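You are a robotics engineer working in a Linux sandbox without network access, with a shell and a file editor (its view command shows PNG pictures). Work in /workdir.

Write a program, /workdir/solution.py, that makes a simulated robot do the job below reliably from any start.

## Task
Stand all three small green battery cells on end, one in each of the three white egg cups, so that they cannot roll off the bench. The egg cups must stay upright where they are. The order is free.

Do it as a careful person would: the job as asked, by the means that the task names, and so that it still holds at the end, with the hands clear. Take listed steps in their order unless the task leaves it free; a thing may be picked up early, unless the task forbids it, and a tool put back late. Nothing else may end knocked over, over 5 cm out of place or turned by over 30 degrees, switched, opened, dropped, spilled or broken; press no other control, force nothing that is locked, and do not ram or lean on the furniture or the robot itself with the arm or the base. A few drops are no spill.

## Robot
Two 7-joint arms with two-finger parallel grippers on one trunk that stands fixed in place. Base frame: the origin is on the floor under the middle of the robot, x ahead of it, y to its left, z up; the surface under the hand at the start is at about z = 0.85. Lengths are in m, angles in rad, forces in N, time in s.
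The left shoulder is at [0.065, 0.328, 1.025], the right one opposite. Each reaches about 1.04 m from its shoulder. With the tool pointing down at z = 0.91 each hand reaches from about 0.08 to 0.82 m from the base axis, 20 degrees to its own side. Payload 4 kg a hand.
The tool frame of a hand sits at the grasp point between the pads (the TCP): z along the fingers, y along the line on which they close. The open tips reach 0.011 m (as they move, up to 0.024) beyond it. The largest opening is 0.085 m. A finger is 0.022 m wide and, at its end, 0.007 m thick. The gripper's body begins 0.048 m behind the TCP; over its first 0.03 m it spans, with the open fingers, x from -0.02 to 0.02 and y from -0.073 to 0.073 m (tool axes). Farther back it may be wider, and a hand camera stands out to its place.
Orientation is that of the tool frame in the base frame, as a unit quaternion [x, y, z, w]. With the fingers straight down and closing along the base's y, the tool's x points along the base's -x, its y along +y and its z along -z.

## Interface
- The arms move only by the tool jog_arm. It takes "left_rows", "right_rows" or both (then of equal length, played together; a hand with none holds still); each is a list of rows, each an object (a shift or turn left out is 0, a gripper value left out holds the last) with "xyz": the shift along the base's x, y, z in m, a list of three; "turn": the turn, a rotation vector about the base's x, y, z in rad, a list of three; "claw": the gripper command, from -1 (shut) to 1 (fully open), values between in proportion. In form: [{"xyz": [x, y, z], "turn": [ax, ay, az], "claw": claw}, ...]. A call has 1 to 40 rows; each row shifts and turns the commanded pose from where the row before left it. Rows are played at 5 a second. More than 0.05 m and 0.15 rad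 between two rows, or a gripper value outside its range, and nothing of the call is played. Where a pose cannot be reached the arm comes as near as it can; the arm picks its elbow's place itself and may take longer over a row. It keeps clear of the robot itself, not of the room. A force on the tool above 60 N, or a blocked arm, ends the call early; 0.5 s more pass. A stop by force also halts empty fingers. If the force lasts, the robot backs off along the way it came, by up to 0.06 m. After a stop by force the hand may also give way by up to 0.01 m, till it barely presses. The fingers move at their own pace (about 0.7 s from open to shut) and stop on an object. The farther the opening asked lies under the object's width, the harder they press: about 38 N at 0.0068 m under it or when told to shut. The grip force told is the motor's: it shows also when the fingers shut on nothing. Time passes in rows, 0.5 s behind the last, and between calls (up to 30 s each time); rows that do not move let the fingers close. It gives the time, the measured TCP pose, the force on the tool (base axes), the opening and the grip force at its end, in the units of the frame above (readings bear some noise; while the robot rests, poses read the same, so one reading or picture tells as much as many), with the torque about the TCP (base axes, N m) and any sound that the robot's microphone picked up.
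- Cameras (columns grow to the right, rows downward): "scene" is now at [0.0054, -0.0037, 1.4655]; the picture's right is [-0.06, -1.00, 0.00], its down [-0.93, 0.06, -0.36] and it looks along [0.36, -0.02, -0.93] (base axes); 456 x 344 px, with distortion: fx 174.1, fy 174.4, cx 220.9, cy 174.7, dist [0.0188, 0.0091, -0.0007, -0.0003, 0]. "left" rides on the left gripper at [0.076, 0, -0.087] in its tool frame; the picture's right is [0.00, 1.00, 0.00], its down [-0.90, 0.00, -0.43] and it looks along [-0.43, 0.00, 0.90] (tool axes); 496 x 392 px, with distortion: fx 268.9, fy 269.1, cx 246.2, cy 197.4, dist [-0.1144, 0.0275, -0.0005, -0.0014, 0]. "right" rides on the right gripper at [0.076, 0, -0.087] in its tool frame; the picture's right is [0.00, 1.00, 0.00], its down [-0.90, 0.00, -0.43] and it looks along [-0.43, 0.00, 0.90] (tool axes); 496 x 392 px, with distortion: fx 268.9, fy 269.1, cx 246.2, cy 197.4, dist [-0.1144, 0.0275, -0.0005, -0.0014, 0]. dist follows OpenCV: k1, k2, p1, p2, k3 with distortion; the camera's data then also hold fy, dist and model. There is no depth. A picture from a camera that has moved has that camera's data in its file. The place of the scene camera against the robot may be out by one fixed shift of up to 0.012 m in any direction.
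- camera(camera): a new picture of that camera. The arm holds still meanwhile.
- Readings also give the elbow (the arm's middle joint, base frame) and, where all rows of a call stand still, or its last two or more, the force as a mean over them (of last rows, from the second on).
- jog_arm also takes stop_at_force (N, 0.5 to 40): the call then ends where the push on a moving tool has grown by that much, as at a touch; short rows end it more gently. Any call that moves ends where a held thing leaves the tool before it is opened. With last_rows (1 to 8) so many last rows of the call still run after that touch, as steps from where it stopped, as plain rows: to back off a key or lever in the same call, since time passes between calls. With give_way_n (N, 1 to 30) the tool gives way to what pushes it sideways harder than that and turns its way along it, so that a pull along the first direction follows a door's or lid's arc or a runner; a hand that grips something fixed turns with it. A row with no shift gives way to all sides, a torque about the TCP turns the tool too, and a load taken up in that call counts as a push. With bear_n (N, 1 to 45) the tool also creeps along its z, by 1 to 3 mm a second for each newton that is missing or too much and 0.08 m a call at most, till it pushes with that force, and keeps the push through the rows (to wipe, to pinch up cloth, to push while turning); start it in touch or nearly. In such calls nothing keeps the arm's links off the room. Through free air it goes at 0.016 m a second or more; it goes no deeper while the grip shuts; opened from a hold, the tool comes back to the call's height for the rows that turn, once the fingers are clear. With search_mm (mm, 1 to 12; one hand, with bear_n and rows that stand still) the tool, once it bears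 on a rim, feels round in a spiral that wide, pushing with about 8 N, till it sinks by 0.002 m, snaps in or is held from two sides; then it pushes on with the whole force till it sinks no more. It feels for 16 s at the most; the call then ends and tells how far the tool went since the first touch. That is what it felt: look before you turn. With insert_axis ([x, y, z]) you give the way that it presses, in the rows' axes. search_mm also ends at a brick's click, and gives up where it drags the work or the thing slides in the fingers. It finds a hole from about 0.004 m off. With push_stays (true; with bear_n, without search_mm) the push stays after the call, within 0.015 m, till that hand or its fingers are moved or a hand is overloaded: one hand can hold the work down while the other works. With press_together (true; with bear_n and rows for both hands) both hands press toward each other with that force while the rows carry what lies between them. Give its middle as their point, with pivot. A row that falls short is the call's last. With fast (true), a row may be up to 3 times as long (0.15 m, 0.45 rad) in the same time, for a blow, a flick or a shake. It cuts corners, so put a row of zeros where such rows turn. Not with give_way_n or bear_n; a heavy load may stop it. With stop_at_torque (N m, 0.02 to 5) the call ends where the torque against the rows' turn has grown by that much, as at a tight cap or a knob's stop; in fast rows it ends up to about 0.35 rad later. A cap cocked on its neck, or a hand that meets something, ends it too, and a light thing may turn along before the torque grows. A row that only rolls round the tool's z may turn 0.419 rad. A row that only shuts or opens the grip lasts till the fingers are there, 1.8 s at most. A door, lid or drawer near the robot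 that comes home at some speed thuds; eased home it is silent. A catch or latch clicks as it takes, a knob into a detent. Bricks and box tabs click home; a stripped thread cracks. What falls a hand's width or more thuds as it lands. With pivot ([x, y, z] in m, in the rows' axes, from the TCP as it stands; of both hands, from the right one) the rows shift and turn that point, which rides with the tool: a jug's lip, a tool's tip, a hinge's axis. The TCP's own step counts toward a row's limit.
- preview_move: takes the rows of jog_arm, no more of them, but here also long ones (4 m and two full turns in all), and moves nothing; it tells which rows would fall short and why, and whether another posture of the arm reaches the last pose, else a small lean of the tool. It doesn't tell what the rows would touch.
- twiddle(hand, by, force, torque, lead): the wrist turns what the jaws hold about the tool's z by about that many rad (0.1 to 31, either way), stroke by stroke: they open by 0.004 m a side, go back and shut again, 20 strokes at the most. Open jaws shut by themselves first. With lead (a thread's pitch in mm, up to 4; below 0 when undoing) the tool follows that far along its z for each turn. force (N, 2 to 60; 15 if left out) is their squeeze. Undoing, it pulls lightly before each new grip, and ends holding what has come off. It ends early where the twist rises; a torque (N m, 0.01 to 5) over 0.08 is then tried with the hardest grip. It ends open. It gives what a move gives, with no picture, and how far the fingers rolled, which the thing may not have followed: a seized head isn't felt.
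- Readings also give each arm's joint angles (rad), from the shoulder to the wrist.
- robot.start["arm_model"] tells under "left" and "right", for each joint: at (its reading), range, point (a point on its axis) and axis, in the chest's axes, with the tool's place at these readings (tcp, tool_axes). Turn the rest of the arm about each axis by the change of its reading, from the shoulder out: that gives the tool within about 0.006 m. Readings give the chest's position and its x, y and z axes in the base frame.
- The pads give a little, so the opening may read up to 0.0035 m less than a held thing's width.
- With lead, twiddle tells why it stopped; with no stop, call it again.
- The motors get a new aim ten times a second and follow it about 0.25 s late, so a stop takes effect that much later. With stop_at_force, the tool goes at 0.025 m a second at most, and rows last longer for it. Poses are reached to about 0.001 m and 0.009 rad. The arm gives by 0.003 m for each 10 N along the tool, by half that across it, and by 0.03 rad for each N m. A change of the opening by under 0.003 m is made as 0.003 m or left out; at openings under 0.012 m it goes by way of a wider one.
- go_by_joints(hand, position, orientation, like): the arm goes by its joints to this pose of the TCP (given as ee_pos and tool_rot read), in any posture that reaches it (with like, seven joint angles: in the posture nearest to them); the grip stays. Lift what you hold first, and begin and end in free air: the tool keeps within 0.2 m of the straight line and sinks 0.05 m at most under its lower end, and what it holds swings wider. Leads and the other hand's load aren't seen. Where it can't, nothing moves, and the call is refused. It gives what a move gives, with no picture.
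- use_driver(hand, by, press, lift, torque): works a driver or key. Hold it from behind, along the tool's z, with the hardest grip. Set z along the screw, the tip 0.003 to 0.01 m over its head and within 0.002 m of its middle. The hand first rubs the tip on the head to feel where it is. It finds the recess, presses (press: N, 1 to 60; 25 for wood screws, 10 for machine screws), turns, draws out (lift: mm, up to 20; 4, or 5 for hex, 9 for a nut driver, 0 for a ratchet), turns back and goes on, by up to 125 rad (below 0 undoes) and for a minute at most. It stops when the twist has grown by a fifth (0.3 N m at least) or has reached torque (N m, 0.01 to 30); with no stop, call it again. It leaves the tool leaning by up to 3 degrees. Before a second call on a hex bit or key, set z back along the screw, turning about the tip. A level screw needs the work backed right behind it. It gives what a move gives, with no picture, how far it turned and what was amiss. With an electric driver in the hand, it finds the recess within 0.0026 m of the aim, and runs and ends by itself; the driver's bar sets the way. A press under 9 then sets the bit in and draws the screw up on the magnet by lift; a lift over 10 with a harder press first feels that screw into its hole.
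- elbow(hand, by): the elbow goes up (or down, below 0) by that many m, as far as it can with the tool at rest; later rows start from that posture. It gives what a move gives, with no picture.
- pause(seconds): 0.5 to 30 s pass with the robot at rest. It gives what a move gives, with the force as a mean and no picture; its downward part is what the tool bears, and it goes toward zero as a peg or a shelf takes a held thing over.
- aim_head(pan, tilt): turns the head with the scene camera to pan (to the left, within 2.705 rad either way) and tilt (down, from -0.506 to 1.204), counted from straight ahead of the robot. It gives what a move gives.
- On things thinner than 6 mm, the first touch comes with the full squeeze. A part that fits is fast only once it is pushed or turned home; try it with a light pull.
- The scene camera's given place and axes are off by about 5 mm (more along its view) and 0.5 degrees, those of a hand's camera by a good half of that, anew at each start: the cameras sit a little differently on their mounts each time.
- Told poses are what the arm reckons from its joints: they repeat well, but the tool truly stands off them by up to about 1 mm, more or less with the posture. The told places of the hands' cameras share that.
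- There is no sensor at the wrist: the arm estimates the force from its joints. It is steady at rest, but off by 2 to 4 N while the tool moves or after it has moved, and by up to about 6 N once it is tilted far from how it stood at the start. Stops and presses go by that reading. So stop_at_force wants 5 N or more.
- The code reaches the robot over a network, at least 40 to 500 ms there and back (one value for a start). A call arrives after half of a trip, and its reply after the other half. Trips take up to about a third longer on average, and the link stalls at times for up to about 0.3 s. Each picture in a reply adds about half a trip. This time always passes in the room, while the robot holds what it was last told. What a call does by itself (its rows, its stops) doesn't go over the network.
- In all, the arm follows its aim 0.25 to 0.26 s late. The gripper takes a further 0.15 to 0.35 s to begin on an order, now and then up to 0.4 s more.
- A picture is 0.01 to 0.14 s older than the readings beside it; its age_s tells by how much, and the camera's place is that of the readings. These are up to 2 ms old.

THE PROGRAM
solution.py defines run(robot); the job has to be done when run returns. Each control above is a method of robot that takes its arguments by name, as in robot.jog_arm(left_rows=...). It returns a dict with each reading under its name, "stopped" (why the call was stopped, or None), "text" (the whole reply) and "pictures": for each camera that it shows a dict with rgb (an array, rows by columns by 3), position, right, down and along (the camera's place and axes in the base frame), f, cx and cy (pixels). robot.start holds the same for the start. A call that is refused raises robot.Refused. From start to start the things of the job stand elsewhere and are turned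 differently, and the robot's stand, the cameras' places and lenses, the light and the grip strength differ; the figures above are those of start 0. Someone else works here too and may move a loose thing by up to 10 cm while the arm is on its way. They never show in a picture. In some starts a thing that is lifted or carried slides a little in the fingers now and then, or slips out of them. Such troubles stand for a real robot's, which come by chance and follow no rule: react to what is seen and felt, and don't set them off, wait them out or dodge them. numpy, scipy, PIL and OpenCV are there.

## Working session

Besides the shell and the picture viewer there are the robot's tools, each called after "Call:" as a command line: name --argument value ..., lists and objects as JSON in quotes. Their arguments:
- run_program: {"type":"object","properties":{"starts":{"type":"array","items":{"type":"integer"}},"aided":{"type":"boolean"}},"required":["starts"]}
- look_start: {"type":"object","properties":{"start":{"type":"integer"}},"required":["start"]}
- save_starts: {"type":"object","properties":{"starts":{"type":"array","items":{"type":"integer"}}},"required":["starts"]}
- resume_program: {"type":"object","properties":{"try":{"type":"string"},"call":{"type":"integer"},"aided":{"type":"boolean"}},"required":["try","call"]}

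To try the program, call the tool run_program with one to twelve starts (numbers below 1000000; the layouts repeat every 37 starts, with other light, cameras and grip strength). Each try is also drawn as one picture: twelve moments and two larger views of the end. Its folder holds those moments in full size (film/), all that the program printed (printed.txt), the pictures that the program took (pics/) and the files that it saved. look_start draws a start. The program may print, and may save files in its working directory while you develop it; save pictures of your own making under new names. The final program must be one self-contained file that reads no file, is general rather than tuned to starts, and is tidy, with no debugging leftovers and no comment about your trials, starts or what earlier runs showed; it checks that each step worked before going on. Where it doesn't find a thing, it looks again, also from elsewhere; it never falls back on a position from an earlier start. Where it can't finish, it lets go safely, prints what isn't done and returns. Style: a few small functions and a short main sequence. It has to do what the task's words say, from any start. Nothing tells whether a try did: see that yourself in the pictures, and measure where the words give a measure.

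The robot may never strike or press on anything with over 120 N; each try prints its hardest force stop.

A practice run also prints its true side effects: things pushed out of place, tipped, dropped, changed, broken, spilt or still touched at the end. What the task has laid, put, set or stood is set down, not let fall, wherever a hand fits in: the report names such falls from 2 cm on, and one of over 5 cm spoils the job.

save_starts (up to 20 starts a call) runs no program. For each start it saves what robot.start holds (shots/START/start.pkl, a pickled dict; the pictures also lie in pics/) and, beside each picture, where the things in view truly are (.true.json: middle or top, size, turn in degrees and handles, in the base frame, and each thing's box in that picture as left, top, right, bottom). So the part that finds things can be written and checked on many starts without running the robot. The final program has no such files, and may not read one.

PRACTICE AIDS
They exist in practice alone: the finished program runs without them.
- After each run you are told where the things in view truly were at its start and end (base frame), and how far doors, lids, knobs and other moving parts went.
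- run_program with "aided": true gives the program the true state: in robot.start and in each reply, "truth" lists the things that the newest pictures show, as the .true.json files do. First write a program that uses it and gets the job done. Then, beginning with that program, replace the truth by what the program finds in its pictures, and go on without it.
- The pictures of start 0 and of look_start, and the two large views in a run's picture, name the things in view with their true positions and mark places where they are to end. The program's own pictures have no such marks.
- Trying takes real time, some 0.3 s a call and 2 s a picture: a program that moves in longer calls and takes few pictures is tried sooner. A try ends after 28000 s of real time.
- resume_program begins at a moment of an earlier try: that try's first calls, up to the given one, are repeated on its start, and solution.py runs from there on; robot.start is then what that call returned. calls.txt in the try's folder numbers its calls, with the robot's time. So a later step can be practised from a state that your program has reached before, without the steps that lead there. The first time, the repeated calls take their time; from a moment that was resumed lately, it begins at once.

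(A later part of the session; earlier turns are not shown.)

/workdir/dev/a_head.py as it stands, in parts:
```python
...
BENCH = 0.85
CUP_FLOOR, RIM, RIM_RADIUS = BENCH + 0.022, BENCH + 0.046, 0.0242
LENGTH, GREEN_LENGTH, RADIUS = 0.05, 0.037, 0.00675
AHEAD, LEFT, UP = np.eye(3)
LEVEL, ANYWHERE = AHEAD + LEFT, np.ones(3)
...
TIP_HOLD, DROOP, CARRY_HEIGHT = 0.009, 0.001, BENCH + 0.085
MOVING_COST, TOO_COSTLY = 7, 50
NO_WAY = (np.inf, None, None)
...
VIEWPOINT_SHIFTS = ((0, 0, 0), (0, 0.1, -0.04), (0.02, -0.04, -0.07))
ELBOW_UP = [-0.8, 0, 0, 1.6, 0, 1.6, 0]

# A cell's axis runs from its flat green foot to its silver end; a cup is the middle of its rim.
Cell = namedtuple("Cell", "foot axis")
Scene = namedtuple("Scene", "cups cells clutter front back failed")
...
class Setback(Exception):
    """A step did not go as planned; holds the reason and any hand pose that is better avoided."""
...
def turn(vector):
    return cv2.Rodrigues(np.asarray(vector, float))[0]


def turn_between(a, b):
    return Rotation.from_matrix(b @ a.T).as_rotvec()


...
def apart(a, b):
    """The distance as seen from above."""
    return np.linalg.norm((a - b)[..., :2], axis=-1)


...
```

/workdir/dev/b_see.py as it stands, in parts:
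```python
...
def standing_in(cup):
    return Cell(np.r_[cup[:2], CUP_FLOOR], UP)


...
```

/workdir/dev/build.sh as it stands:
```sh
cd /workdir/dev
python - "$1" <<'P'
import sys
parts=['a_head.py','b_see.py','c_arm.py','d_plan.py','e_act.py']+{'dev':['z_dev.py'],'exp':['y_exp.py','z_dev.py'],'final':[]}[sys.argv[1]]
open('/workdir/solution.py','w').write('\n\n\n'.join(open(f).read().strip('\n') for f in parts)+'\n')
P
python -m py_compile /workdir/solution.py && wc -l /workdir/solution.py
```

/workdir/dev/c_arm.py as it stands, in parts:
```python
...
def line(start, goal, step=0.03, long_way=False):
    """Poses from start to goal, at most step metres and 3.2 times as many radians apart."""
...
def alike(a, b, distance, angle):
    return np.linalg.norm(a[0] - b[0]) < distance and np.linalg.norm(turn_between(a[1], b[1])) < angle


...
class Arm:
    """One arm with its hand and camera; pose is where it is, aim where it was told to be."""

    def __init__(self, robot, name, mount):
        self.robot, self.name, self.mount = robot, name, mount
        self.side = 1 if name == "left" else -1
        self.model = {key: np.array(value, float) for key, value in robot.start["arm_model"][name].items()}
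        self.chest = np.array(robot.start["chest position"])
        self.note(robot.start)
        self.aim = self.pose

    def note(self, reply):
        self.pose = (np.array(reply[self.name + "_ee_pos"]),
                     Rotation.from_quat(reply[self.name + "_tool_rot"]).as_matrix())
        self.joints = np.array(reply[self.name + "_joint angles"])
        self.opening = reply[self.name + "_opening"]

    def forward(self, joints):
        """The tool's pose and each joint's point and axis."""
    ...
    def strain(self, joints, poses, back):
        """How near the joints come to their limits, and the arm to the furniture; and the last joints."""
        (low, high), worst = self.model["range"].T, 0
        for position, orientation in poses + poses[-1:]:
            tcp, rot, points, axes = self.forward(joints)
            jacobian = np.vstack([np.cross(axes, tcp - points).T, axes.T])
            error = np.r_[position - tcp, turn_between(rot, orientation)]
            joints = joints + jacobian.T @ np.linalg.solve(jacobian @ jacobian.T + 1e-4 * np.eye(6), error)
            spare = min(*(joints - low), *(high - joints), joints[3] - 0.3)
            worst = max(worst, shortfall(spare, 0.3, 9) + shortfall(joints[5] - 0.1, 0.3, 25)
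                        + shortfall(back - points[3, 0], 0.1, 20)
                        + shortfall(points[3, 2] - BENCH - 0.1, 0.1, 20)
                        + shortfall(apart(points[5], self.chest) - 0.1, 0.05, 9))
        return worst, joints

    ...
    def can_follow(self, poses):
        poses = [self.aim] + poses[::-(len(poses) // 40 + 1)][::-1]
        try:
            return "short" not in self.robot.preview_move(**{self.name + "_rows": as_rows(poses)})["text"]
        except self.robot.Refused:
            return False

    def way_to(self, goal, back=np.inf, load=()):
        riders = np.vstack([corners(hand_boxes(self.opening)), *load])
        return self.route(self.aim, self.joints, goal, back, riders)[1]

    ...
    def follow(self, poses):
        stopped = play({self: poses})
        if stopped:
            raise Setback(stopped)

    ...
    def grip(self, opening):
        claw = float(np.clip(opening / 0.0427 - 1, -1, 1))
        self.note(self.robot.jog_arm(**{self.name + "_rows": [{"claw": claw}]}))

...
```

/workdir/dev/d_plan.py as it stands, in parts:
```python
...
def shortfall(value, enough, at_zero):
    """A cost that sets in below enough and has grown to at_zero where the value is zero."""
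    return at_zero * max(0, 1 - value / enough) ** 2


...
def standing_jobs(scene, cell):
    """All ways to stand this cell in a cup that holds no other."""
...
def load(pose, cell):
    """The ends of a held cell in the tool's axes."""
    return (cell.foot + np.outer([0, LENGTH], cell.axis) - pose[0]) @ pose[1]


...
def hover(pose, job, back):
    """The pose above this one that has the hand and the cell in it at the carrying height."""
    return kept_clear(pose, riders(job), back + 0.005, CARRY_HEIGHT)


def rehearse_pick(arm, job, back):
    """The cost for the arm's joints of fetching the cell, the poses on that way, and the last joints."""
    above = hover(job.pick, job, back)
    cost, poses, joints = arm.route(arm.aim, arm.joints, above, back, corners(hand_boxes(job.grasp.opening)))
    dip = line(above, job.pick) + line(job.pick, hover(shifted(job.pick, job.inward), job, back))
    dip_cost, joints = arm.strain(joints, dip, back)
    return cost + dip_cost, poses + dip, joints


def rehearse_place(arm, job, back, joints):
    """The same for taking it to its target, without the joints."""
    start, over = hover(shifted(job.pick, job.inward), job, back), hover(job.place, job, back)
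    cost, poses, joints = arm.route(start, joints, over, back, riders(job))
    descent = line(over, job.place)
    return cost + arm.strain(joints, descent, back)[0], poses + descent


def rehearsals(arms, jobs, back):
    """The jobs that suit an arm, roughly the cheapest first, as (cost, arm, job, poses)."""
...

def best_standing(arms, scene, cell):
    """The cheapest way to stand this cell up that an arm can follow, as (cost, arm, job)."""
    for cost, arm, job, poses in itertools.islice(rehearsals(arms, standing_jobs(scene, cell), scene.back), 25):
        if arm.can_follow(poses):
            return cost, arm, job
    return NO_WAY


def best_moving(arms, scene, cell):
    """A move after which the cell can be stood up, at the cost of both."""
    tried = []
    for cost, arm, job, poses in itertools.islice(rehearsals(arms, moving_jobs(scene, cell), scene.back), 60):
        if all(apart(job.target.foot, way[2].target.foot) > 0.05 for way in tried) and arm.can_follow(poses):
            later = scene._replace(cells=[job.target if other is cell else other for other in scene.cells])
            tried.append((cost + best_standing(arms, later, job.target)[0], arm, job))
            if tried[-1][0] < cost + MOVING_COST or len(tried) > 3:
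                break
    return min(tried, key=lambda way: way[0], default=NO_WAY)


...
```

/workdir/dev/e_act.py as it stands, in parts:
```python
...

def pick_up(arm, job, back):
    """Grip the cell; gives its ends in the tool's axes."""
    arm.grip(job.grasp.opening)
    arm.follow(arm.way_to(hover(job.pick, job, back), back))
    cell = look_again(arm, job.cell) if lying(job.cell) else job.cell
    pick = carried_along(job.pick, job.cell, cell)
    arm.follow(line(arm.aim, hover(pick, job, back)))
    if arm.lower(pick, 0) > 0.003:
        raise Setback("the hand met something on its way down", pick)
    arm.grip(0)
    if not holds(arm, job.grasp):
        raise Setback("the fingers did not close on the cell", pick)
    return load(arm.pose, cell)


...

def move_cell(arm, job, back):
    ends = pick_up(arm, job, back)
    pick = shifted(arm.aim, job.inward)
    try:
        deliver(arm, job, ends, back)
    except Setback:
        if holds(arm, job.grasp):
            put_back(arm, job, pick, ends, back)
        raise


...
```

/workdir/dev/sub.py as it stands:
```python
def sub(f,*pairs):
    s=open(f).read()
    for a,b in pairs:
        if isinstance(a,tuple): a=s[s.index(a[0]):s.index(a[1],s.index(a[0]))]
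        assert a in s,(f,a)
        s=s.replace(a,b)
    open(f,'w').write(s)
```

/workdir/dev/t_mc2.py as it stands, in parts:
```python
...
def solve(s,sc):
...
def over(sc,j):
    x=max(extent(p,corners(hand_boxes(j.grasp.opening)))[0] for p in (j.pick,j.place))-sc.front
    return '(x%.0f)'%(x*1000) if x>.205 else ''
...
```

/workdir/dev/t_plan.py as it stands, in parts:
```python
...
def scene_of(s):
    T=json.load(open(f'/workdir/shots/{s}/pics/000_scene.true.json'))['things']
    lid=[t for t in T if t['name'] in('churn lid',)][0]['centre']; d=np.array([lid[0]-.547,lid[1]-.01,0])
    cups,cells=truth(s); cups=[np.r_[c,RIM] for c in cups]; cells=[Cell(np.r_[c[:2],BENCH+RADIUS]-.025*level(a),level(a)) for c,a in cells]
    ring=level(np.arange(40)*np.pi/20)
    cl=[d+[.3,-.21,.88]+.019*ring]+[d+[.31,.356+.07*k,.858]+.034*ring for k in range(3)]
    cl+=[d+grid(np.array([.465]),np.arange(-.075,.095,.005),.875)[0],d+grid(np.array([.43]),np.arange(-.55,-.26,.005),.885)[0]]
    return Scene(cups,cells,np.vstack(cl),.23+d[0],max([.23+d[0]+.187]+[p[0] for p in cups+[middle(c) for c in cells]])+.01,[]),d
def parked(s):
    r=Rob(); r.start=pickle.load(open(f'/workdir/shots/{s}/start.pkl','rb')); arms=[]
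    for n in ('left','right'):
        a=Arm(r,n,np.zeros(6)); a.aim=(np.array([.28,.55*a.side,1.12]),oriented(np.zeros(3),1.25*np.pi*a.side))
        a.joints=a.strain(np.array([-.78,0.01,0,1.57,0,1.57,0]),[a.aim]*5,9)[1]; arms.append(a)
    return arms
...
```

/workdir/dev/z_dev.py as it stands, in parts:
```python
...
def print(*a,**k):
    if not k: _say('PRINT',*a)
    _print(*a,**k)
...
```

```bash
cd /workdir/dev; bash build.sh dev >/dev/null; cat lg.py; cat > t_elbow.py <<'P'
from lg import *
import pickle,glob,json,re
np.set_printoptions(precision=2,suppress=True,linewidth=200)
class Rob: Refused=ValueError
rows_=[]
for d in sorted(glob.glob('../runs/0*')):
    try: L=pickle.load(open(d+'/log.pkl','rb'))
    except Exception: continue
    if int(d[8:11])<7: continue
    r=Rob(); r.start=pickle.load(open('/workdir/shots/0/start.pkl','rb'))
    lid=[t for l in L for t in l[2].get('truth',[]) if t['name']=='churn lid']
    if not lid: continue
    dx=lid[0]['centre'][0]-.547
    for h in ('left','right'):
        arm=Arm(r,h,np.zeros(6)); prev=None
        for i,(n,k,rep) in enumerate(L):
            if h+'_ee_pos' not in rep: continue
            if prev and n=='jog_arm' and len(k.get(h+'_rows',[]))>5 and not rep.get('stopped'):
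                arm.note(prev); poses=[]; p,R=arm.pose
                for x in k[h+'_rows']:
                    p=p+np.array(x.get('xyz',[0,0,0])); R=turn(x.get('turn',[0,0,0]))@R; poses.append((p,R))
                c,j=arm.strain(arm.joints,poses,.43+dx)
                pe=arm.forward(j)[2][3]; te=np.array(rep[h+'_elbow']); me=arm.forward(np.array(rep[h+'_joint angles']))[2][3]
                rows_.append((d[8:],i+1,h,dx,len(poses),c,pe,te,me,np.array(rep[h+'_joint angles']),j,arm.joints,poses))
            prev=rep
pickle.dump(rows_,open('elbow.pkl','wb'))
E=np.array([np.linalg.norm(r[6]-r[7]) for r in rows_]); print(len(E),np.percentile(E,[50,90,99,100]), 'model',max(np.linalg.norm(r[8]-r[7]) for r in rows_))
for r in sorted(rows_,key=lambda r:-(r[7][0]-r[3]))[:14]: print(r[0],r[1],r[2][0],'dx %.2f n%d c%.1f'%r[3:6],'pred',r[6],'true',r[7],'j',r[9],'tcp',r[12][-1][0])
print()
for r in sorted(rows_,key=lambda r:-np.linalg.norm(r[6]-r[7]))[:10]: print(r[0],r[1],r[2][0],'n%d c%.1f'%r[4:6],'pred',r[6],'true',r[7],'j',r[9],'pj',r[10])
r=Rob(); r.start=pickle.load(open('/workdir/shots/0/start.pkl','rb')); arm=Arm(r,'left',np.zeros(6))
a=pickle.load(open('../runs/016_start27/st.pkl','rb')); b=pickle.load(open('../runs/017_start27/st.pkl','rb'))
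arm.note(b); goal=arm.pose; arm.note(a)
for lw in (0,1):
    poses=line(arm.pose,goal,0.044,lw); c,j=arm.strain(arm.joints,poses,.43); print(lw,len(poses),c,j,arm.forward(j)[2][3])
print(arm.model['range'].T)
P
export OMP_NUM_THREADS=1; python t_elbow.py
```

```text
import sys,time,pickle,glob; sys.path.insert(0,'/workdir/dev')
import warnings; warnings.simplefilter('ignore')
exec(''.join(open('/workdir/dev/'+f).read() for f in ('a_head.py','b_see.py','c_arm.py','d_plan.py','e_act.py')))
np.set_printoptions(precision=3, suppress=True, linewidth=190)
def surveys_of(run):
    """lists of (call index, hand, reply) of 8 survey pictures"""
    L=pickle.load(open(f'/workdir/runs/{run}/log.pkl','rb')); cur=[]
    for i,(n,k,r) in enumerate(L):
        if n=='camera' and r['pictures'][k['camera']]['position'][2]>1.12:
            cur.append((i,k['camera'],r))
            if len(cur)==8: yield cur; cur=[]
def views_of(S):
    M=np.zeros((2,6)); return [View(r['pictures'][h],M[int(h=='right')]) for _,h,r in S],M
def crop(v,p,half=0.04,size=110):
    u=v.project(p); d=np.linalg.norm(p-v.place()[0]); k=size/(2*half*269/d)
    return cv2.warpAffine(v.picture['rgb'],np.array([[k,0,size/2-k*u[0]],[0,k,size/2-k*u[1]]]),(size,size),flags=cv2.INTER_CUBIC)
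4463 [0.   0.02 0.17 0.8 ] model 0.0013973065775935677
011_start53 142 l dx 0.00 n21 c0.7 pred [0.35 0.25 1.32] true [0.35 0.25 1.32] j [ 0.29  0.8  -1.02  1.69  0.69  1.1   1.63] tcp [ 0.33 -0.03  0.88]
011_start59 161 r dx 0.05 n21 c0.0 pred [ 0.38 -0.21  1.26] true [ 0.39 -0.21  1.26] j [ 0.38  0.99 -0.94  2.04  2.69  0.66 -2.06] tcp [0.36 0.23 0.87]
009_start8 294 l dx 0.10 n21 c0.4 pred [0.43 0.4  1.21] true [0.43 0.4  1.21] j [-0.15  1.13 -1.24  1.86  1.18  0.37  0.04] tcp [ 0.43 -0.11  0.87]
011_start53 141 l dx 0.00 n20 c0.0 pred [0.32 0.27 1.35] true [0.32 0.27 1.35] j [ 0.25  0.7  -1.12  1.55  0.59  1.3   1.71] tcp [ 0.33 -0.03  0.96]
009_start23 51 l dx 0.05 n16 c0.0 pred [0.37 0.49 1.26] true [0.37 0.49 1.26] j [-0.44  0.99 -1.44  1.98  0.23  0.47 -2.12] tcp [ 0.35 -0.05  0.99]
007_start7 62 l dx 0.05 n21 c0.0 pred [0.37 0.36 1.31] true [0.37 0.36 1.31] j [-0.07  0.84 -1.26  1.91  0.75  0.9   0.61] tcp [0.33 0.01 0.88]
015_start27 86 r dx 0.00 n21 c0.0 pred [ 0.32 -0.29  1.36] true [ 0.32 -0.29  1.36] j [ 0.18  0.68 -0.95  1.83  0.59  0.99  1.76] tcp [ 0.34 -0.03  0.88]
009_start8 293 l dx 0.10 n26 c0.0 pred [0.41 0.42 1.24] true [0.42 0.42 1.23] j [-0.21  1.06 -1.45  1.8   1.01  0.57  0.12] tcp [ 0.43 -0.11  0.96]
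008_start13 262 r dx 0.05 n19 c0.0 pred [ 0.36 -0.36  1.32] true [ 0.36 -0.36  1.31] j [-0.06  0.83 -1.32  1.84  0.43  0.49 -2.54] tcp [0.31 0.15 0.99]
009_start2 131 r dx 0.00 n21 c2.3 pred [ 0.31 -0.66  1.1 ] true [ 0.31 -0.66  1.1 ] j [-0.89  1.41 -1.69  2.38  1.13  0.78  0.35] tcp [ 0.29 -0.13  0.88]
011_start37 189 r dx 0.00 n21 c0.0 pred [ 0.31 -0.18  1.33] true [ 0.31 -0.18  1.33] j [ 0.57  0.78 -0.92  1.67  1.    1.02  1.62] tcp [0.34 0.12 0.88]
011_start43 120 r dx 0.05 n21 c0.0 pred [ 0.35 -0.23  1.31] true [ 0.35 -0.23  1.31] j [ 0.36  0.85 -0.91  1.49  0.65  1.16  1.77] tcp [0.38 0.06 0.88]
008_start11 363 r dx 0.00 n21 c0.0 pred [ 0.31 -0.3   1.37] true [ 0.3  -0.3   1.37] j [ 0.13  0.64 -0.97  1.96  0.55  0.65  0.38] tcp [0.32 0.03 0.88]
010_start24 58 l dx 0.10 n23 c0.2 pred [0.4  0.57 1.04] true [0.4  0.57 1.04] j [-0.59  1.54 -1.4   1.96  0.29  0.5  -1.8 ] tcp [ 0.38 -0.02  0.92]

009_start2 153 r n12 c1215.7 pred [ 0.07 -0.32  0.6 ] true [ 0.15 -0.1   1.37] j [ 1.23  0.62  0.11  1.6   0.35  1.6  -2.65] pj [ 2.03  3.13 -2.64  1.8   2.27  3.9  -6.24]
008_start11 127 l n10 c0.7 pred [0.06 0.09 1.37] true [-0.03 -0.07  0.92] j [-1.36 -1.81 -0.82  1.9  -0.81  1.68 -0.66] pj [-1.62 -0.6  -2.66  1.91  0.56  1.29 -2.41]
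008_start13 160 l n15 c28.5 pred [-0.15 -0.04  1.03] true [-0.06  0.14  1.38] j [-1.06 -0.55 -2.09  1.89  0.14  0.74 -1.31] pj [-1.07 -1.55 -0.89  1.91 -1.21  1.59 -0.09]
008_start4 322 l n9 c1.3 pred [-0.11  0.04  1.28] true [-0.03 -0.06  0.9 ] j [-1.37 -1.85 -0.74  2.09 -0.79  1.62 -0.49] pj [-1.08 -0.91 -1.77  2.08  0.07  1.05 -1.8 ]
008_start11 58 l n11 c0.0 pred [-0.03  0.03  1.31] true [-0.03 -0.07  0.92] j [-1.36 -1.8  -0.84  1.79 -0.8   1.74 -0.76] pj [-1.32 -0.82 -2.15  1.79  0.23  1.24 -2.05]
009_start17 86 r n11 c0.0 pred [ 0.   -0.1   1.37] true [-0.05  0.08  1.04] j [-1.33 -1.52 -1.04  1.96 -0.94  1.32 -0.45] pj [-1.4  -0.59 -2.15  1.97  0.4   0.85 -1.83]
008_start4 197 r n14 c4.2 pred [-0.17 -0.07  1.26] true [ 0.13 -0.15  1.4 ] j [ 1.24  0.48 -0.37  1.76  0.7   1.36 -2.43] pj [-0.88 -0.96 -1.61  1.74 -0.39  1.19 -1.24]
008_start13 87 l n16 c5.4 pred [0.   0.63 1.31] true [0.05 0.33 1.45] j [-0.37 -0.02  0.41  1.61  0.01  1.55 -0.  ] pj [-1.7   0.83 -2.13  1.57  0.74  1.97 -1.05]
010_start26 23 r n18 c0.0 pred [-0.11  0.02  1.19] true [ 0.18 -0.06  1.32] j [ 1.19  0.8  -0.47  1.34  1.13  1.43 -2.11] pj [-1.15 -1.15 -1.7   1.33 -0.49  1.07 -1.02]
012_start56 184 r n16 c0.0 pred [-0.11 -0.04  1.28] true [ 0.17 -0.15  1.39] j [ 1.04  0.54 -0.43  1.82  1.21  1.1  -2.15] pj [-1.08 -0.91 -1.78  1.81 -0.41  0.59 -0.76]
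0 20 74.38226403840005 [ 0.45  0.89 -1.03  1.54  1.13  0.25 -3.57] [0.36 0.2  1.29]
1 41 21.85988284385864 [ 0.36  1.24 -1.57  1.54  1.68  0.71  2.52] [0.43 0.2  1.17]
[[-3.05 -2.2  -3.05  0.03 -3.05 -2.04 -3.05]
 [ 3.05  2.2   3.05  2.53  3.05  2.04  3.05]]
```

```bash
cd /workdir/dev; cat > t_27.py <<'P'
from t_plan import *
arms=parked(0)
L=pickle.load(open('../runs/015_start27/log.pkl','rb'))
for a in arms: a.note(L[102][2]); a.aim=a.pose; print(a.joints)
cups=[np.array([.385,.252,RIM]),np.array([.418,-.063,RIM]),np.array([.339,-.371,RIM])]
cell=Cell(np.array([.336,-.03,BENCH+RADIUS])+.025*AHEAD,-AHEAD)
sc,d=scene_of(0); d=np.array([0,-.1,0])-d
sc=Scene(cups,[standing_in(cups[0]),standing_in(cups[1]),cell],sc.clutter+d,.23,.428,[])
az=lambda p:int(np.degrees(np.arctan2(-p[1][1,2],-p[1][0,2]))%360); tl=lambda p:round(np.degrees(np.arccos(-p[1][2,2])))
for cost,arm,job,poses in itertools.islice(rehearsals(arms,standing_jobs(sc,cell),sc.back),14):
    c,p,j=rehearse_pick(arm,job,sc.back); j2=arm.strain(arm.joints,poses,sc.back)[1]
    print('%.1f'%cost,arm.name,tl(job.pick),az(job.pick),az(job.place),len(p),len(poses),j,j2,arm.forward(j2)[2][3])
P
python t_27.py; python - <<'P'
import json,glob
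for f in sorted(glob.glob('/workdir/runs/014_start27/pics/*.json'))[33:46]:
    j=json.load(open(f)); print(f[-16:],[round(v,3) for v in j['position']],[round(v,2) for v in j['along']])
P
```

```text
[-0.28 -0.02  0.49  1.61  0.02  1.55 -0.01]
[-0.66 -0.01  0.13  1.6   0.    1.55  0.  ]
4.6 right 35 180 89 19 42 [-0.89 -0.63 -1.65  2.11 -0.29  0.57 -0.7 ] [-1.89 -0.74 -2.24  2.1   0.37  0.98  0.91] [ 0.13 -0.05  1.33]
4.9 right 35 180 104 19 43 [-0.89 -0.63 -1.65  2.11 -0.29  0.57 -0.7 ] [-1.71 -0.69 -2.17  2.28  0.53  0.78  0.87] [ 0.08 -0.06  1.35]
9.0 right 35 180 270 19 42 [-0.89 -0.63 -1.65  2.11 -0.29  0.57 -0.7 ] [-0.65  0.65  0.28  1.94 -0.66  1.51 -0.24] [ 0.26 -0.49  1.36]
13.5 right 35 180 120 19 43 [-0.89 -0.63 -1.65  2.11 -0.29  0.57 -0.7 ] [-1.51 -0.67 -2.06  2.48  0.77  0.56  0.77] [ 0.03 -0.07  1.35]
13.9 right 35 180 255 19 43 [-0.89 -0.63 -1.65  2.11 -0.29  0.57 -0.7 ] [-0.54  0.63  0.61  2.12 -0.83  1.54 -0.11] [ 0.27 -0.46  1.36]
26.2 right 35 180 240 19 43 [-0.89 -0.63 -1.65  2.11 -0.29  0.57 -0.7 ] [-0.39  0.7   1.01  2.31 -0.96  1.65  0.05] [ 0.31 -0.44  1.34]
29.9 left 45 180 89 20 43 [-0.91 -0.7  -1.88  2.02  0.1   0.52 -1.26] [-1.91 -0.79 -2.7   1.45 -1.39  0.69 -1.55] [0.14 0.04 1.32]
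29.9 left 45 180 104 20 43 [-0.91 -0.7  -1.88  2.02  0.1   0.52 -1.26] [-1.74 -0.77 -2.62  1.53 -1.45  0.46 -1.75] [0.09 0.04 1.32]
30.1 left 45 180 120 20 44 [-0.91 -0.7  -1.88  2.02  0.1   0.52 -1.26] [-1.49 -0.84 -2.37  1.52 -1.34  0.37 -2.24] [0.02 0.01 1.3 ]
33.6 left 45 180 135 20 45 [-0.91 -0.7  -1.88  2.02  0.1   0.52 -1.26] [-1.26 -1.06 -1.96  1.42 -1.17  0.54 -2.88] [-0.07 -0.02  1.23]
34.1 left 45 180 180 20 46 [-0.91 -0.7  -1.88  2.02  0.1   0.52 -1.26] [-1.62 -1.19 -2.95  0.51  0.61  1.38  1.59] [ 0.06 -0.06  1.18]
35.9 right 45 180 89 19 42 [-0.77 -0.86 -1.52  2.2  -0.52  0.48 -0.57] [-1.87 -0.63 -2.11  2.13  0.27  0.91  1.1 ] [ 0.12 -0.08  1.36]
36.4 right 45 180 104 19 42 [-0.77 -0.86 -1.52  2.2  -0.52  0.48 -0.57] [-1.69 -0.57 -2.04  2.29  0.43  0.73  1.1 ] [ 0.07 -0.1   1.38]
37.1 right 45 180 270 19 42 [-0.77 -0.86 -1.52  2.2  -0.52  0.48 -0.57] [-0.62  0.51  0.23  2.   -0.61  1.36 -0.36] [ 0.23 -0.45  1.39]
s/118_right.json [0.301, -0.375, 1.256] [0.16, 0.42, -0.89]
cs/120_left.json [0.361, 0.198, 1.278] [-0.1, -0.0, -1.0]
s/121_right.json [0.362, -0.199, 1.277] [-0.09, -0.0, -1.0]
cs/124_left.json [0.278, 0.122, 1.253] [0.22, 0.43, -0.87]
s/125_right.json [0.278, -0.123, 1.254] [0.23, -0.43, -0.87]
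cs/127_left.json [0.194, 0.184, 1.234] [0.64, 0.09, -0.77]
s/128_right.json [0.196, -0.185, 1.236] [0.63, -0.09, -0.77]
cs/135_left.json [0.325, -0.032, 1.076] [0.16, 0.01, -0.99]
cs/154_left.json [0.299, 0.374, 1.257] [0.16, -0.43, -0.89]
s/155_right.json [0.301, -0.376, 1.256] [0.15, 0.43, -0.89]
cs/158_left.json [0.361, 0.199, 1.278] [-0.09, -0.0, -1.0]
s/159_right.json [0.363, -0.199, 1.277] [-0.1, -0.01, -1.0]
cs/161_left.json [0.278, 0.123, 1.254] [0.23, 0.43, -0.88]
```

```bash
cd /workdir/dev; cat > t_elbow2.py <<'P'
from lg import *
np.set_printoptions(precision=2,suppress=True,linewidth=200)
R=[r for r in pickle.load(open('elbow.pkl','rb')) if int(r[0][:3])>=9]
park=lambda p:abs(abs(p[1])-.55)<.02
kind=lambda r:'park' if park(r[12][-1][0]) else 'view' if r[12][-1][0][2]>1.08 else 'fetch' if abs(r[12][0][0][1])>.48 else 'dip' if apart(r[12][0][0],r[12][-1][0])<.01 else 'carry'
import collections
print(collections.Counter(map(kind,R)))
for k in ('fetch','carry','dip','park','view'):
    S=[r for r in R if kind(r)==k]; e=np.array([np.linalg.norm(r[6]-r[7]) for r in S])
    print(k,'elbow err >3cm',(e>.03).sum(),'of',len(S),'max x',max(r[7][0]-r[3] for r in S).round(2),'max fwd err',max(r[7][0]-r[6][0] for r in S).round(2))
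    for r in sorted(S,key=lambda r:-r[5])[:4]: print('   ',r[0],r[1],r[2][0],'n%d c%.1f'%r[4:6],'pred',r[6],'true',r[7],'j',r[9],'pj',r[10])
P
python t_elbow2.py
```

```text
Counter({'view': 1586, 'park': 572, 'dip': 245, 'carry': 138, 'fetch': 137})
fetch elbow err >3cm 57 of 137 max x 0.25 max fwd err 0.32
    009_start2 153 r n12 c1215.7 pred [ 0.07 -0.32  0.6 ] true [ 0.15 -0.1   1.37] j [ 1.23  0.62  0.11  1.6   0.35  1.6  -2.65] pj [ 2.03  3.13 -2.64  1.8   2.27  3.9  -6.24]
    011_start53 92 r n15 c14.2 pred [ 0.24 -0.22  1.39] true [ 0.23 -0.19  1.38] j [ 0.73  0.57 -0.96  1.86  1.15  1.29 -2.18] pj [ 0.6   0.54 -1.14  1.88  1.07  1.22 -2.12]
    011_start53 54 r n15 c9.2 pred [ 0.13 -0.18  1.41] true [ 0.23 -0.19  1.39] j [ 0.74  0.55 -0.92  1.87  1.13  1.25 -2.16] pj [ 1.18  0.4  -0.27  1.88  0.88  0.99 -1.96]
    011_start53 235 r n14 c5.2 pred [-0.12 -0.13  1.35] true [-0.06 -0.17  1.4 ] j [-1.01 -0.48 -1.99  2.04  0.18  0.6  -1.23] pj [-0.88 -0.67 -1.7   2.04 -0.29  0.63 -0.78]
carry elbow err >3cm 6 of 138 max x 0.32 max fwd err 0.13
    009_start17 92 r n17 c9.4 pred [0.14 0.02 1.24] true [ 0.12 -0.03  1.32] j [-1.81 -0.79 -1.54  2.09 -1.46  1.74 -0.87] pj [-1.84 -1.02 -1.33  2.09 -1.54  2.05 -0.86]
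    015_start27 111 r n16 c4.1 pred [-0.1  -0.16  1.37] true [-0.08 -0.16  1.38] j [-0.92 -0.53 -1.75  2.12 -0.07  0.54 -0.92] pj [-0.89 -0.58 -1.7   2.12 -0.17  0.55 -0.81]
    012_start49 122 r n23 c2.9 pred [-0.13  0.01  1.19] true [-0.   -0.09  1.36] j [ 1.85  0.62  0.86  1.83  0.42  0.43 -1.24] pj [ 2.11  1.15  1.49  1.79 -0.6   0.56 -0.72]
    011_start59 123 l n18 c2.4 pred [0.14 0.32 1.44] true [0.14 0.33 1.44] j [ 0.12  0.18  0.21  2.18 -0.85  0.92  2.07] pj [ 0.13  0.18  0.22  2.18 -0.86  0.92  2.07]
dip elbow err >3cm 3 of 245 max x 0.35 max fwd err 0.05
    009_start17 91 r n14 c38.8 pred [-0.01  0.08  0.98] true [-0.02  0.08  0.98] j [-1.41 -1.66 -0.86  1.98 -1.06  1.5  -0.3 ] pj [-1.41 -1.66 -0.86  1.98 -1.06  1.51 -0.3 ]
    009_start17 89 r n21 c9.7 pred [-0.07  0.07  0.98] true [-0.03  0.07  0.91] j [-1.37 -1.83 -0.98  2.06 -1.21  1.49 -0.38] pj [-1.29 -1.66 -1.18  2.06 -1.11  1.25 -0.47]
    009_start17 64 r n21 c7.8 pred [ 0.24 -0.46  1.38] true [ 0.24 -0.47  1.38] j [-0.61  0.59 -1.15  2.39  1.61  0.27 -1.  ] pj [-0.6   0.58 -1.13  2.39  1.61  0.26 -1.02]
    011_start59 121 l n21 c2.5 pred [0.21 0.33 1.42] true [0.21 0.33 1.42] j [ 0.06  0.35  0.16  2.39 -1.17  0.73  2.52] pj [ 0.04  0.35  0.14  2.39 -1.17  0.73  2.51]
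park elbow err >3cm 11 of 572 max x 0.09 max fwd err 0.02
    011_start59 164 r n22 c1076.0 pred [ 0.05 -0.33  1.45] true [-0.03 -0.57  1.36] j [-1.86  0.66 -1.97  1.57  0.61  1.81 -0.83] pj [-0.54 -0.01  0.24  1.6   3.15 -1.55 -3.15]
    011_start37 101 r n35 c29.8 pred [ 0.05 -0.34  1.45] true [ 0.05 -0.33  1.45] j [-0.17 -0.03  0.6   1.61  0.02  1.55 -0.02] pj [-0.17 -0.03  0.61  1.62  0.02  1.55 -0.01]
    012_start46 178 r n13 c26.4 pred [ 0.09 -0.69  1.24] true [ 0.02 -0.66  1.29] j [-1.63  0.9  -2.2   1.57  0.79  2.05 -1.15] pj [-1.45  1.05 -2.4   1.58  0.87  2.25 -1.41]
    010_start24 61 l n14 c13.5 pred [0.04 0.67 1.28] true [0.02 0.65 1.29] j [-1.64  0.9  -2.2   1.57  0.79  2.05 -1.15] pj [-1.59  0.95 -2.26  1.58  0.82  2.1  -1.22]
view elbow err >3cm 42 of 1586 max x 0.07 max fwd err 0.02
    011_start53 6 r n7 c1.1 pred [ 0.08 -0.06  1.34] true [ 0.07 -0.06  1.35] j [-1.63 -0.69 -0.59  1.74 -0.61  1.83 -0.49] pj [-1.66 -0.7  -0.58  1.73 -0.62  1.85 -0.47]
    011_start53 9 r n11 c0.5 pred [-0.07 -0.1   1.35] true [-0.09 -0.17  1.39] j [-0.84 -0.53 -0.72  1.72 -0.39  1.48  0.12] pj [-1.1  -0.66 -0.69  1.73 -0.56  1.59  0.34]
    012_start62 186 l n7 c0.4 pred [0.06 0.07 1.35] true [0.05 0.07 1.35] j [-1.57 -0.67 -0.59  1.74 -0.59  1.8  -0.54] pj [-1.58 -0.66 -0.59  1.73 -0.59  1.8  -0.54]
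    009_start11 6 l n7 c0.3 pred [0.06 0.07 1.35] true [0.05 0.07 1.35] j [-1.57 -0.66 -0.59  1.74 -0.58  1.79 -0.55] pj [-1.58 -0.67 -0.59  1.74 -0.59  1.8  -0.53]
```

```bash
cd /workdir/dev; cat > t_elbow3.py <<'P'
from lg import *
np.set_printoptions(precision=2,suppress=True,linewidth=200)
R=[r for r in pickle.load(open('elbow.pkl','rb')) if int(r[0][:3])>=9]
park=lambda p:abs(abs(p[1])-.55)<.02
kind=lambda r:'park' if park(r[12][-1][0]) else 'view' if r[12][-1][0][2]>1.08 else 'fetch' if abs(r[12][0][0][1])>.48 else 'dip' if apart(r[12][0][0],r[12][-1][0])<.01 else 'carry'
S=[r for r in R if kind(r)=='fetch']
import matplotlib; matplotlib.use('Agg'); import matplotlib.pyplot as plt
fig,ax=plt.subplots(1,2,figsize=(12,6))
for r in S:
    s=1 if r[2]=='left' else -1; e=np.linalg.norm(r[6]-r[7])
    ax[0].plot([s*r[6][1],s*r[7][1]],[r[6][0],r[7][0]],'-',c='r' if e>.03 else 'g',lw=.6); ax[0].plot(s*r[7][1],r[7][0],'k.',ms=4); ax[0].plot(s*r[6][1],r[6][0],'bx',ms=3)
    ax[1].plot(r[11][0]*(1 if s>0 else 1),e,'r.' if s>0 else 'b.')
ax[0].set_aspect('equal'); plt.savefig('/tmp/e.png',dpi=80)
P
python t_elbow3.py
```

```text
Traceback (most recent call last):
  File "/workdir/dev/t_elbow3.py", line 7, in <module>
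    import matplotlib; matplotlib.use('Agg'); import matplotlib.pyplot as plt
    ^^^^^^^^^^^^^^^^^
ModuleNotFoundError: No module named 'matplotlib'
```

```bash
cd /workdir/dev; python - <<'P'
s=open('t_elbow3.py').read()
s=s[:s.index('import matplotlib')]+'''
im=np.full((600,900,3),255,np.uint8); P=lambda p,s:(int(250+800*s*p[1]),int(380-800*p[0]))
cv2.circle(im,P([0,0],1),80,(0,0,0),1); cv2.circle(im,P([.065,.328],1),6,(0,0,0),2)
for r in S:
    s=1 if r[2]=='left' else -1; e=np.linalg.norm(r[6]-r[7])
    cv2.line(im,P(r[6],s),P(r[7],s),(0,0,255) if e>.03 else (0,160,0),1,cv2.LINE_AA); cv2.circle(im,P(r[7],s),2,(0,0,0),-1); cv2.circle(im,P(r[6],s),2,(255,0,0),-1)
cv2.imwrite('/tmp/e.png',im)
'''
open('t_elbow3.py','w').write(s)
P
python t_elbow3.py
```

```text
(no output)
```

View /tmp/e.png

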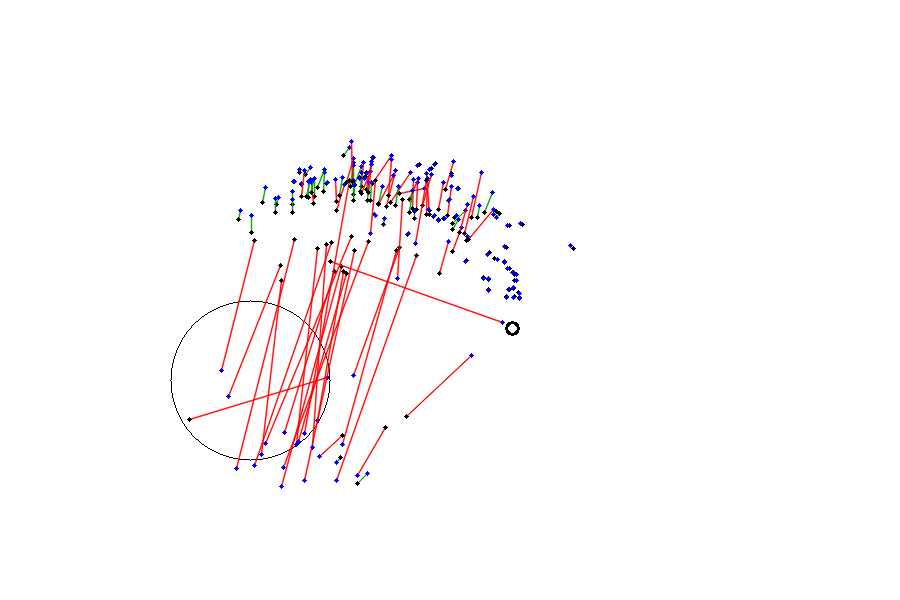

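```bash
cd /workdir/dev; cat > t_elbow4.py <<'P'
from lg import *
np.set_printoptions(precision=2,suppress=True,linewidth=200)
R=[r for r in pickle.load(open('elbow.pkl','rb')) if int(r[0][:3])>=8]
park=lambda p:abs(abs(p[1])-.55)<.02
kind=lambda r:'park' if park(r[12][-1][0]) else 'view' if r[12][-1][0][2]>1.08 else 'fetch' if abs(r[12][0][0][1])>.48 else 'dip' if apart(r[12][0][0],r[12][-1][0])<.01 else 'carry'
class Rob: Refused=ValueError
rb=Rob(); rb.start=pickle.load(open('/workdir/shots/0/start.pkl','rb')); A={h:Arm(rb,h,np.zeros(6)) for h in('left','right')}
def sim(r,up=0,centre=0,away=0,reach=.25,w=np.ones(7),sub=1):
    arm=A[r[2]]; q=r[11].copy(); P=r[12]
    for position,orientation in P+P[-1:]:
      for _ in range(sub):
        tcp,rot,points,axes=arm.forward(q)
        J=np.vstack([np.cross(axes,tcp-points).T,axes.T]); e=np.r_[position-tcp,turn_between(rot,orientation)]
        Je=np.cross(axes,points[3]-points).T*(np.arange(7)<3)
        out=(points[3]-arm.chest)*LEVEL; d=np.linalg.norm(out)
        z=up*Je[2]-centre*q*np.array([0,0,1,0,1,0,0])+away*max(0,1-d/reach)*(out/d)@Je
        z=z/sub
        q=q+z+(J*w).T@np.linalg.solve((J*w)@J.T+1e-4*np.eye(6),e-J@z)
    return arm.forward(q)[2][3]
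def ev(**k):
    o=[]
    for kd in('fetch','carry'):
        e=np.array([np.linalg.norm(sim(r,**k)-r[7]) for r in R if kind(r)==kd]); o.append('%s n%d mean %.0f >3:%d >10:%d'%(kd,len(e),e.mean()*1e3,(e>.03).sum(),(e>.1).sum()))
    print(k,' | '.join(o),flush=True)
if __name__=='__main__':
    for k in eval(sys.argv[1]): ev(**k)
P
export OMP_NUM_THREADS=1; python t_elbow4.py "[{},dict(up=.1),dict(up=.3),dict(up=1),dict(centre=.02),dict(centre=.1),dict(away=1),dict(away=3),dict(away=1,reach=.4),dict(sub=3)]"
```

```text
{} fetch n206 mean 68 >3:92 >10:36 | carry n182 mean 8 >3:10 >10:2
{'up': 0.1} fetch n206 mean 63 >3:86 >10:34 | carry n182 mean 16 >3:17 >10:4
{'up': 0.3} fetch n206 mean 62 >3:74 >10:36 | carry n182 mean 31 >3:69 >10:5
{'up': 1} fetch n206 mean 57 >3:61 >10:40 | carry n182 mean 59 >3:122 >10:26
{'centre': 0.02} fetch n206 mean 62 >3:68 >10:37 | carry n182 mean 36 >3:96 >10:6
{'centre': 0.1} fetch n206 mean 69 >3:92 >10:37 | carry n182 mean 90 >3:153 >10:84
{'away': 1} fetch n206 mean 68 >3:92 >10:36 | carry n182 mean 16 >3:24 >10:4
{'away': 3} fetch n206 mean 67 >3:91 >10:35 | carry n182 mean 23 >3:43 >10:9
{'away': 1, 'reach': 0.4} fetch n206 mean 66 >3:97 >10:36 | carry n182 mean 55 >3:128 >10:17
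{'sub': 3} fetch n206 mean 58 >3:56 >10:34 | carry n182 mean 7 >3:9 >10:2
```

```bash
cd /workdir/dev; cat > t_elbow5.py <<'P'
from t_elbow4 import *
def track(arm,q,P):
    out=[]
    for position,orientation in P:
      for _ in range(2):
        tcp,rot,points,axes=arm.forward(q)
        J=np.vstack([np.cross(axes,tcp-points).T,axes.T]); e=np.r_[position-tcp,turn_between(rot,orientation)]
        q=q+J.T@np.linalg.solve(J@J.T+1e-4*np.eye(6),e)
      out.append(points[3])
    return np.array(out)
for kd in('fetch','carry','dip','park'):
    o=[]
    for r in R:
        if kind(r)!=kd: continue
        E=track(A[r[2]],r[9].copy(),r[12][::-1]) if kd=='fetch' else track(A[r[2]],r[11].copy(),r[12])
        k=E[:,0].argmax(); over=E[E[:,0]-r[3]>.15]
        o.append((E[k,0]-r[3],E[k,2],r[0],r[1],over[:,2].min(initial=9)))
    print(kd,[('%.2f z%.2f %s %d'%x[:4]).replace('_start','/') for x in sorted(o)[::-1][:5]],'lowest over bench',np.sort([x[4] for x in o])[:4])
P
export OMP_NUM_THREADS=1; python t_elbow5.py
```

```text
fetch ['0.25 z1.31 011/37 28', '0.24 z1.32 009/2 124', '0.23 z1.38 011/53 92', '0.23 z1.35 008/4 103', '0.22 z1.39 011/53 54'] lowest over bench [1.22 1.26 1.26 1.28]
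carry ['0.32 z1.26 009/23 51', '0.31 z1.32 008/13 262', '0.31 z1.24 009/8 293', '0.31 z1.23 009/2 130', '0.31 z1.32 008/3 257'] lowest over bench [1.14 1.22 1.22 1.23]
dip ['0.35 z1.32 011/53 142', '0.33 z1.26 011/59 161', '0.33 z1.21 009/8 294', '0.32 z1.35 011/53 141', '0.32 z1.36 015/27 86'] lowest over bench [1.04 1.1  1.19 1.2 ]
park ['0.30 z1.37 011/53 145', '0.30 z1.33 008/13 268', '0.30 z1.25 009/8 297', '0.29 z1.28 009/23 57', '0.29 z1.34 008/3 263'] lowest over bench [1.16 1.17 1.24 1.25]
```

```bash
cd /workdir/dev; export OMP_NUM_THREADS=1; H=$(cat hard); A=$(echo $H | cut -d, -f1-16); B=$(echo $H | cut -d, -f17-); (python t_mc2.py $A > /tmp/h0a 2>&1 & python t_mc2.py $B > /tmp/h0b 2>&1; wait); cat /tmp/h0a /tmp/h0b | awk '{printf "%s:%s ",$1,$5}'
```

```text
1:44 17:29 26:38 45:49 47:39 48:37 62:21 64:21 66:21 67:31 69:21 70:21 71:21 74:42 82:50 132:99 138:49 143:99 165:37 178:42 180:27 203:46 204:17 220:13 222:12 226:13 229:25 239:99 274:17 296:25 305:25 
```

```bash
cd /workdir/dev; python - <<'P'
from sub import sub
sub('c_arm.py',
 ("""                        + shortfall(back - points[3, 0], 0.1, 20)
                        + shortfall(points[3, 2] - BENCH - 0.1, 0.1, 20)
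""","""                        + shortfall(back - points[3, 0] - ELBOW_RADIUS, 0.05, TOO_COSTLY)
                        + shortfall(points[3, 2] - CARRY_HEIGHT - ELBOW_RADIUS, 0.05, TOO_COSTLY)
"""),
 ("        self.aim = self.pose\n\n    def note","        self.aim, self.postures = self.pose, []\n\n    def note"),
 ('''    """One arm with its hand and camera; pose is where it is, aim where it was told to be."""
''','''    """One arm with its hand and camera.

    pose is where it is, aim where it was told to be; postures are the (pose, joints) it took over cells.
    """
'''))
sub('a_head.py',("ELBOW_UP = [-0.8, 0, 0, 1.6, 0, 1.6, 0]\n","ELBOW_UP, ELBOW_RADIUS = [-0.8, 0, 0, 1.6, 0, 1.6, 0], 0.05\n"))
sub('d_plan.py',
 ("""    dip = line(above, job.pick) + line(""","""    joints = next((taken for pose, taken in arm.postures[::-1] if alike(pose, above, 0.06, 0.4)), joints)
    dip = line(above, job.pick) + line("""),
 (("def best_standing","def best_moving"),'''def best_way(arms, jobs, back):
    """The cheapest of the jobs that an arm can follow, as (cost, arm, job)."""
    for cost, arm, job, poses in itertools.islice(rehearsals(arms, jobs, back), 25):
        if arm.can_follow(poses):
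            return cost, arm, job
    return NO_WAY


def best_standing(arms, scene, cell):
    return best_way(arms, standing_jobs(scene, cell), scene.back)


'''))
sub('e_act.py',
 (("def pick_up","    cell = look_again"),'''def approach(arm, job, back):
    """Go over the cell. The arm picks its own posture on the way, so the job is then rehearsed anew."""
    arm.grip(job.grasp.opening)
    arm.follow(arm.way_to(hover(job.pick, job, back), back))
    arm.postures.append((arm.aim, arm.joints))
    if best_way([arm], [job], back) is NO_WAY:
        raise Setback("the arm's posture over the cell leaves no free way on", job.place)


def pick_up(arm, job, back):
    """Grip the cell; gives its ends in the tool's axes."""
'''),
 ("def move_cell(arm, job, back):\n","def move_cell(arm, job, back):\n    approach(arm, job, back)\n"))
P
cat > t_27b.py <<'P'
from t_plan import *
arms=parked(0)
L=pickle.load(open('../runs/015_start27/log.pkl','rb'))
for a in arms: a.note(L[102][2]); a.aim=a.pose
cups=[np.array([.385,.252,RIM]),np.array([.418,-.063,RIM]),np.array([.339,-.371,RIM])]
cell=Cell(np.array([.336,-.03,BENCH+RADIUS])+.025*AHEAD,-AHEAD)
sc,d=scene_of(0); d=np.array([0,-.1,0])-d
sc=Scene(cups,[standing_in(cups[0]),standing_in(cups[1]),cell],sc.clutter+d,.23,.428,[])
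az=lambda p:int(np.degrees(np.arctan2(-p[1][1,2],-p[1][0,2]))%360); tl=lambda p:round(np.degrees(np.arccos(-p[1][2,2])))
arm=arms[0]; arm.note(pickle.load(open('../runs/016_start27/st.pkl','rb'))); arm.aim=arm.pose; arm.postures.append((arm.aim,arm.joints))
for job in standing_jobs(sc,cell):
    if tl(job.pick)==35 and job.cost<20:
        c,p,j=rehearse_pick(arm,job,sc.back); c2,p2=rehearse_place(arm,job,sc.back,j)
        print(az(job.place),'%.0f+%.0f+%.0f'%(job.cost,c,c2),len(p2),arm.forward(arm.strain(j,p2,9)[1])[2][3],best_way([arm],[job],sc.back) is NO_WAY)
P
export OMP_NUM_THREADS=1; python t_27b.py; H=$(cat hard); A=$(echo $H | cut -d, -f1-16); B=$(echo $H | cut -d, -f17-); (python t_mc2.py $A > /tmp/h1a 2>&1 & python t_mc2.py $B > /tmp/h1b 2>&1; wait); cat /tmp/h1a /tmp/h1b | awk '{printf "%s:%s ",$1,$5}'
```

```text
180 0+1+3 28 [ 0.14 -0.07  1.14] False
194 0+1+143 27 [ 0.12 -0.08  1.11] True
210 0+1+606 26 [ 0.21 -0.    1.23] True
225 0+1+12048 25 [0.28 0.41 0.67] True
240 0+1+23576 24 [-0.35  0.26  1.11] True
255 0+1+143564 24 [0.17 0.16 0.65] True
270 0+1+11033 23 [ 0.13 -0.06  0.88] True
89 0+1+235 23 [0.33 0.15 1.29] True
104 0+1+144 42 [0.4  0.16 1.21] True
120 0+1+2 39 [0.34 0.11 1.25] False
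135 0+1+1 36 [0.29 0.06 1.25] False
149 0+1+1 33 [0.24 0.01 1.23] False
164 0+1+1 31 [ 0.2  -0.03  1.2 ] False
1:44 17:29 26:38 45:49 47:39 48:37 62:21 64:21 66:21 67:31 69:21 70:21 71:21 74:42 82:50 132:99 138:49 143:99 165:37 178:42 180:27 203:46 204:17 220:13 222:12 226:13 229:25 239:99 274:17 296:25 305:25 
```

```bash
cd /workdir/dev; bash build.sh dev; python - <<'P'
import pickle
print(pickle.load(open('/workdir/runs/016_start27/st.pkl','rb')).keys())
P
```

```text
1009 /workdir/solution.py
dict_keys(['stopped', 'text', 'time_s', 'left_ee_pos', 'left_tool_rot', 'left_force', 'left_wrist_torque', 'left_opening', 'left_finger_force', 'left_joint angles', 'left_elbow', 'right_ee_pos', 'right_tool_rot', 'right_force', 'right_wrist_torque', 'right_opening', 'right_finger_force', 'right_joint angles', 'right_elbow', "left joints allow a turn about the tool's z of", 'chest position', 'chest axes', 'head pan, tilt', 'arm_model'])
```

Call:
resume_program --try "014_start27" --call 90

```text
start 27: the program ran to its end; ended at 337 s after 48 calls; force stops 0; side effects: none; picture: runs/018_start27/film.png
truly, at the start (base frame, m): rechargeable cell middle [0.274, 0.196, 0.857], turned -82.0 degrees; egg cup top [0.385, 0.252, 0.872], turned 58.0 degrees; rechargeable cell middle [0.331, 0.028, 0.857], turned -147.0 degrees; egg cup top [0.418, -0.063, 0.872], turned -172.0 degrees; rechargeable cell middle [0.248, -0.043, 0.857], turned 138.0 degrees; egg cup top [0.339, -0.371, 0.872], turned 163.0 degrees; fruit dryer switch middle [0.481, 0.2, 1.132], turned to -0.0 degrees (shut 0.0, open 36.0); churn lid middle [0.547, -0.09, 1.006], turned to -0.0 degrees (shut 0.0, open 100.0); churn beater middle [0.55, -0.104, 0.95], turned to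 -0.0 degrees (shut 0.0, open 360.0); churn crank middle [0.55, -0.191, 0.914], turned to -0.0 degrees (shut 0.0, open 360.0); egg cup middle [0.418, -0.063, 0.873], turned -172.0 degrees; butter churn middle [0.55, -0.09, 0.925], turned -90.0 degrees; fruit dryer door middle [0.483, 0.297, 0.985], turned to 0.0 degrees (shut 0.0, open 120.0); rubber bung middle [0.3, -0.31, 0.865], turned -90.0 degrees; egg cup middle [0.339, -0.371, 0.873], turned 163.0 degrees; egg cup middle [0.385, 0.252, 0.873], turned 58.0 degrees
truly, at the end (base frame, m): rechargeable cell middle [0.383, 0.25, 0.897], turned 89.0 degrees; egg cup top [0.385, 0.252, 0.872], turned 58.0 degrees; rechargeable cell middle [0.417, -0.063, 0.897], turned 91.0 degrees; egg cup top [0.418, -0.063, 0.872], turned -172.0 degrees; rechargeable cell middle [0.34, -0.37, 0.897], turned 0.0 degrees; egg cup top [0.339, -0.371, 0.872], turned 163.0 degrees; apple ring middle [0.31, 0.49, 0.854], turned -90.0 degrees; new-laid egg middle [0.363, -0.692, 0.891], turned -90.0 degrees; apple ring middle [0.31, 0.412, 0.854], turned -90.0 degrees; stand mixer beater middle [0.54, -0.47, 0.981], turned to 0.0 degrees (shut 0.0, open 180.0); new-laid egg middle [0.417, -0.692, 0.891], turned -90.0 degrees; mixer bowl middle [0.54, -0.488, 0.966], turned -90.0 degrees; new-laid egg middle [0.363, -0.744, 0.891], turned -90.0 degrees; egg cup middle [0.339, -0.371, 0.873], turned 163.0 degrees; new-laid egg middle [0.417, -0.744, 0.891], turned -90.0 degrees; stand mixer head middle [0.621, -0.47, 1.136], turned to 0.0 degrees (shut 0.0, open 50.0)
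truly, parts that move: fruit dryer switch turns from 0 (shut) to 36 (open) degrees: -0 at the start, -0 to -0 on the way, -0 at the end; churn lid turns from 0 (shut) to 100 (open) degrees: -0 at the start, -0 to -0 on the way, -0 at the end; churn beater turns from 0 (shut) to 360 (open) degrees: -0 at the start, -0 to -0 on the way, -0 at the end; churn crank turns from 0 (shut) to 360 (open) degrees: -0 at the start, -0 to -0 on the way, -0 at the end; fruit dryer door turns from 0 (shut) to 120 (open) degrees: 0 at the start, 0 to 0 on the way, 0 at the end; stand mixer beater turns from 0 (shut) to 180 (open) degrees: 0 at the start, 0 to 0 on the way, 0 at the end; stand mixer head turns from 0 (shut) to 50 (open) degrees: 0 at the start, 0 to 0 on the way, 0 at the end; fruit dryer upper tray slides from 0 (shut) to 200 (open) mm: 0 at the start, 0 to 0 on the way, 0 at the end
All cells stand in their cups.
```

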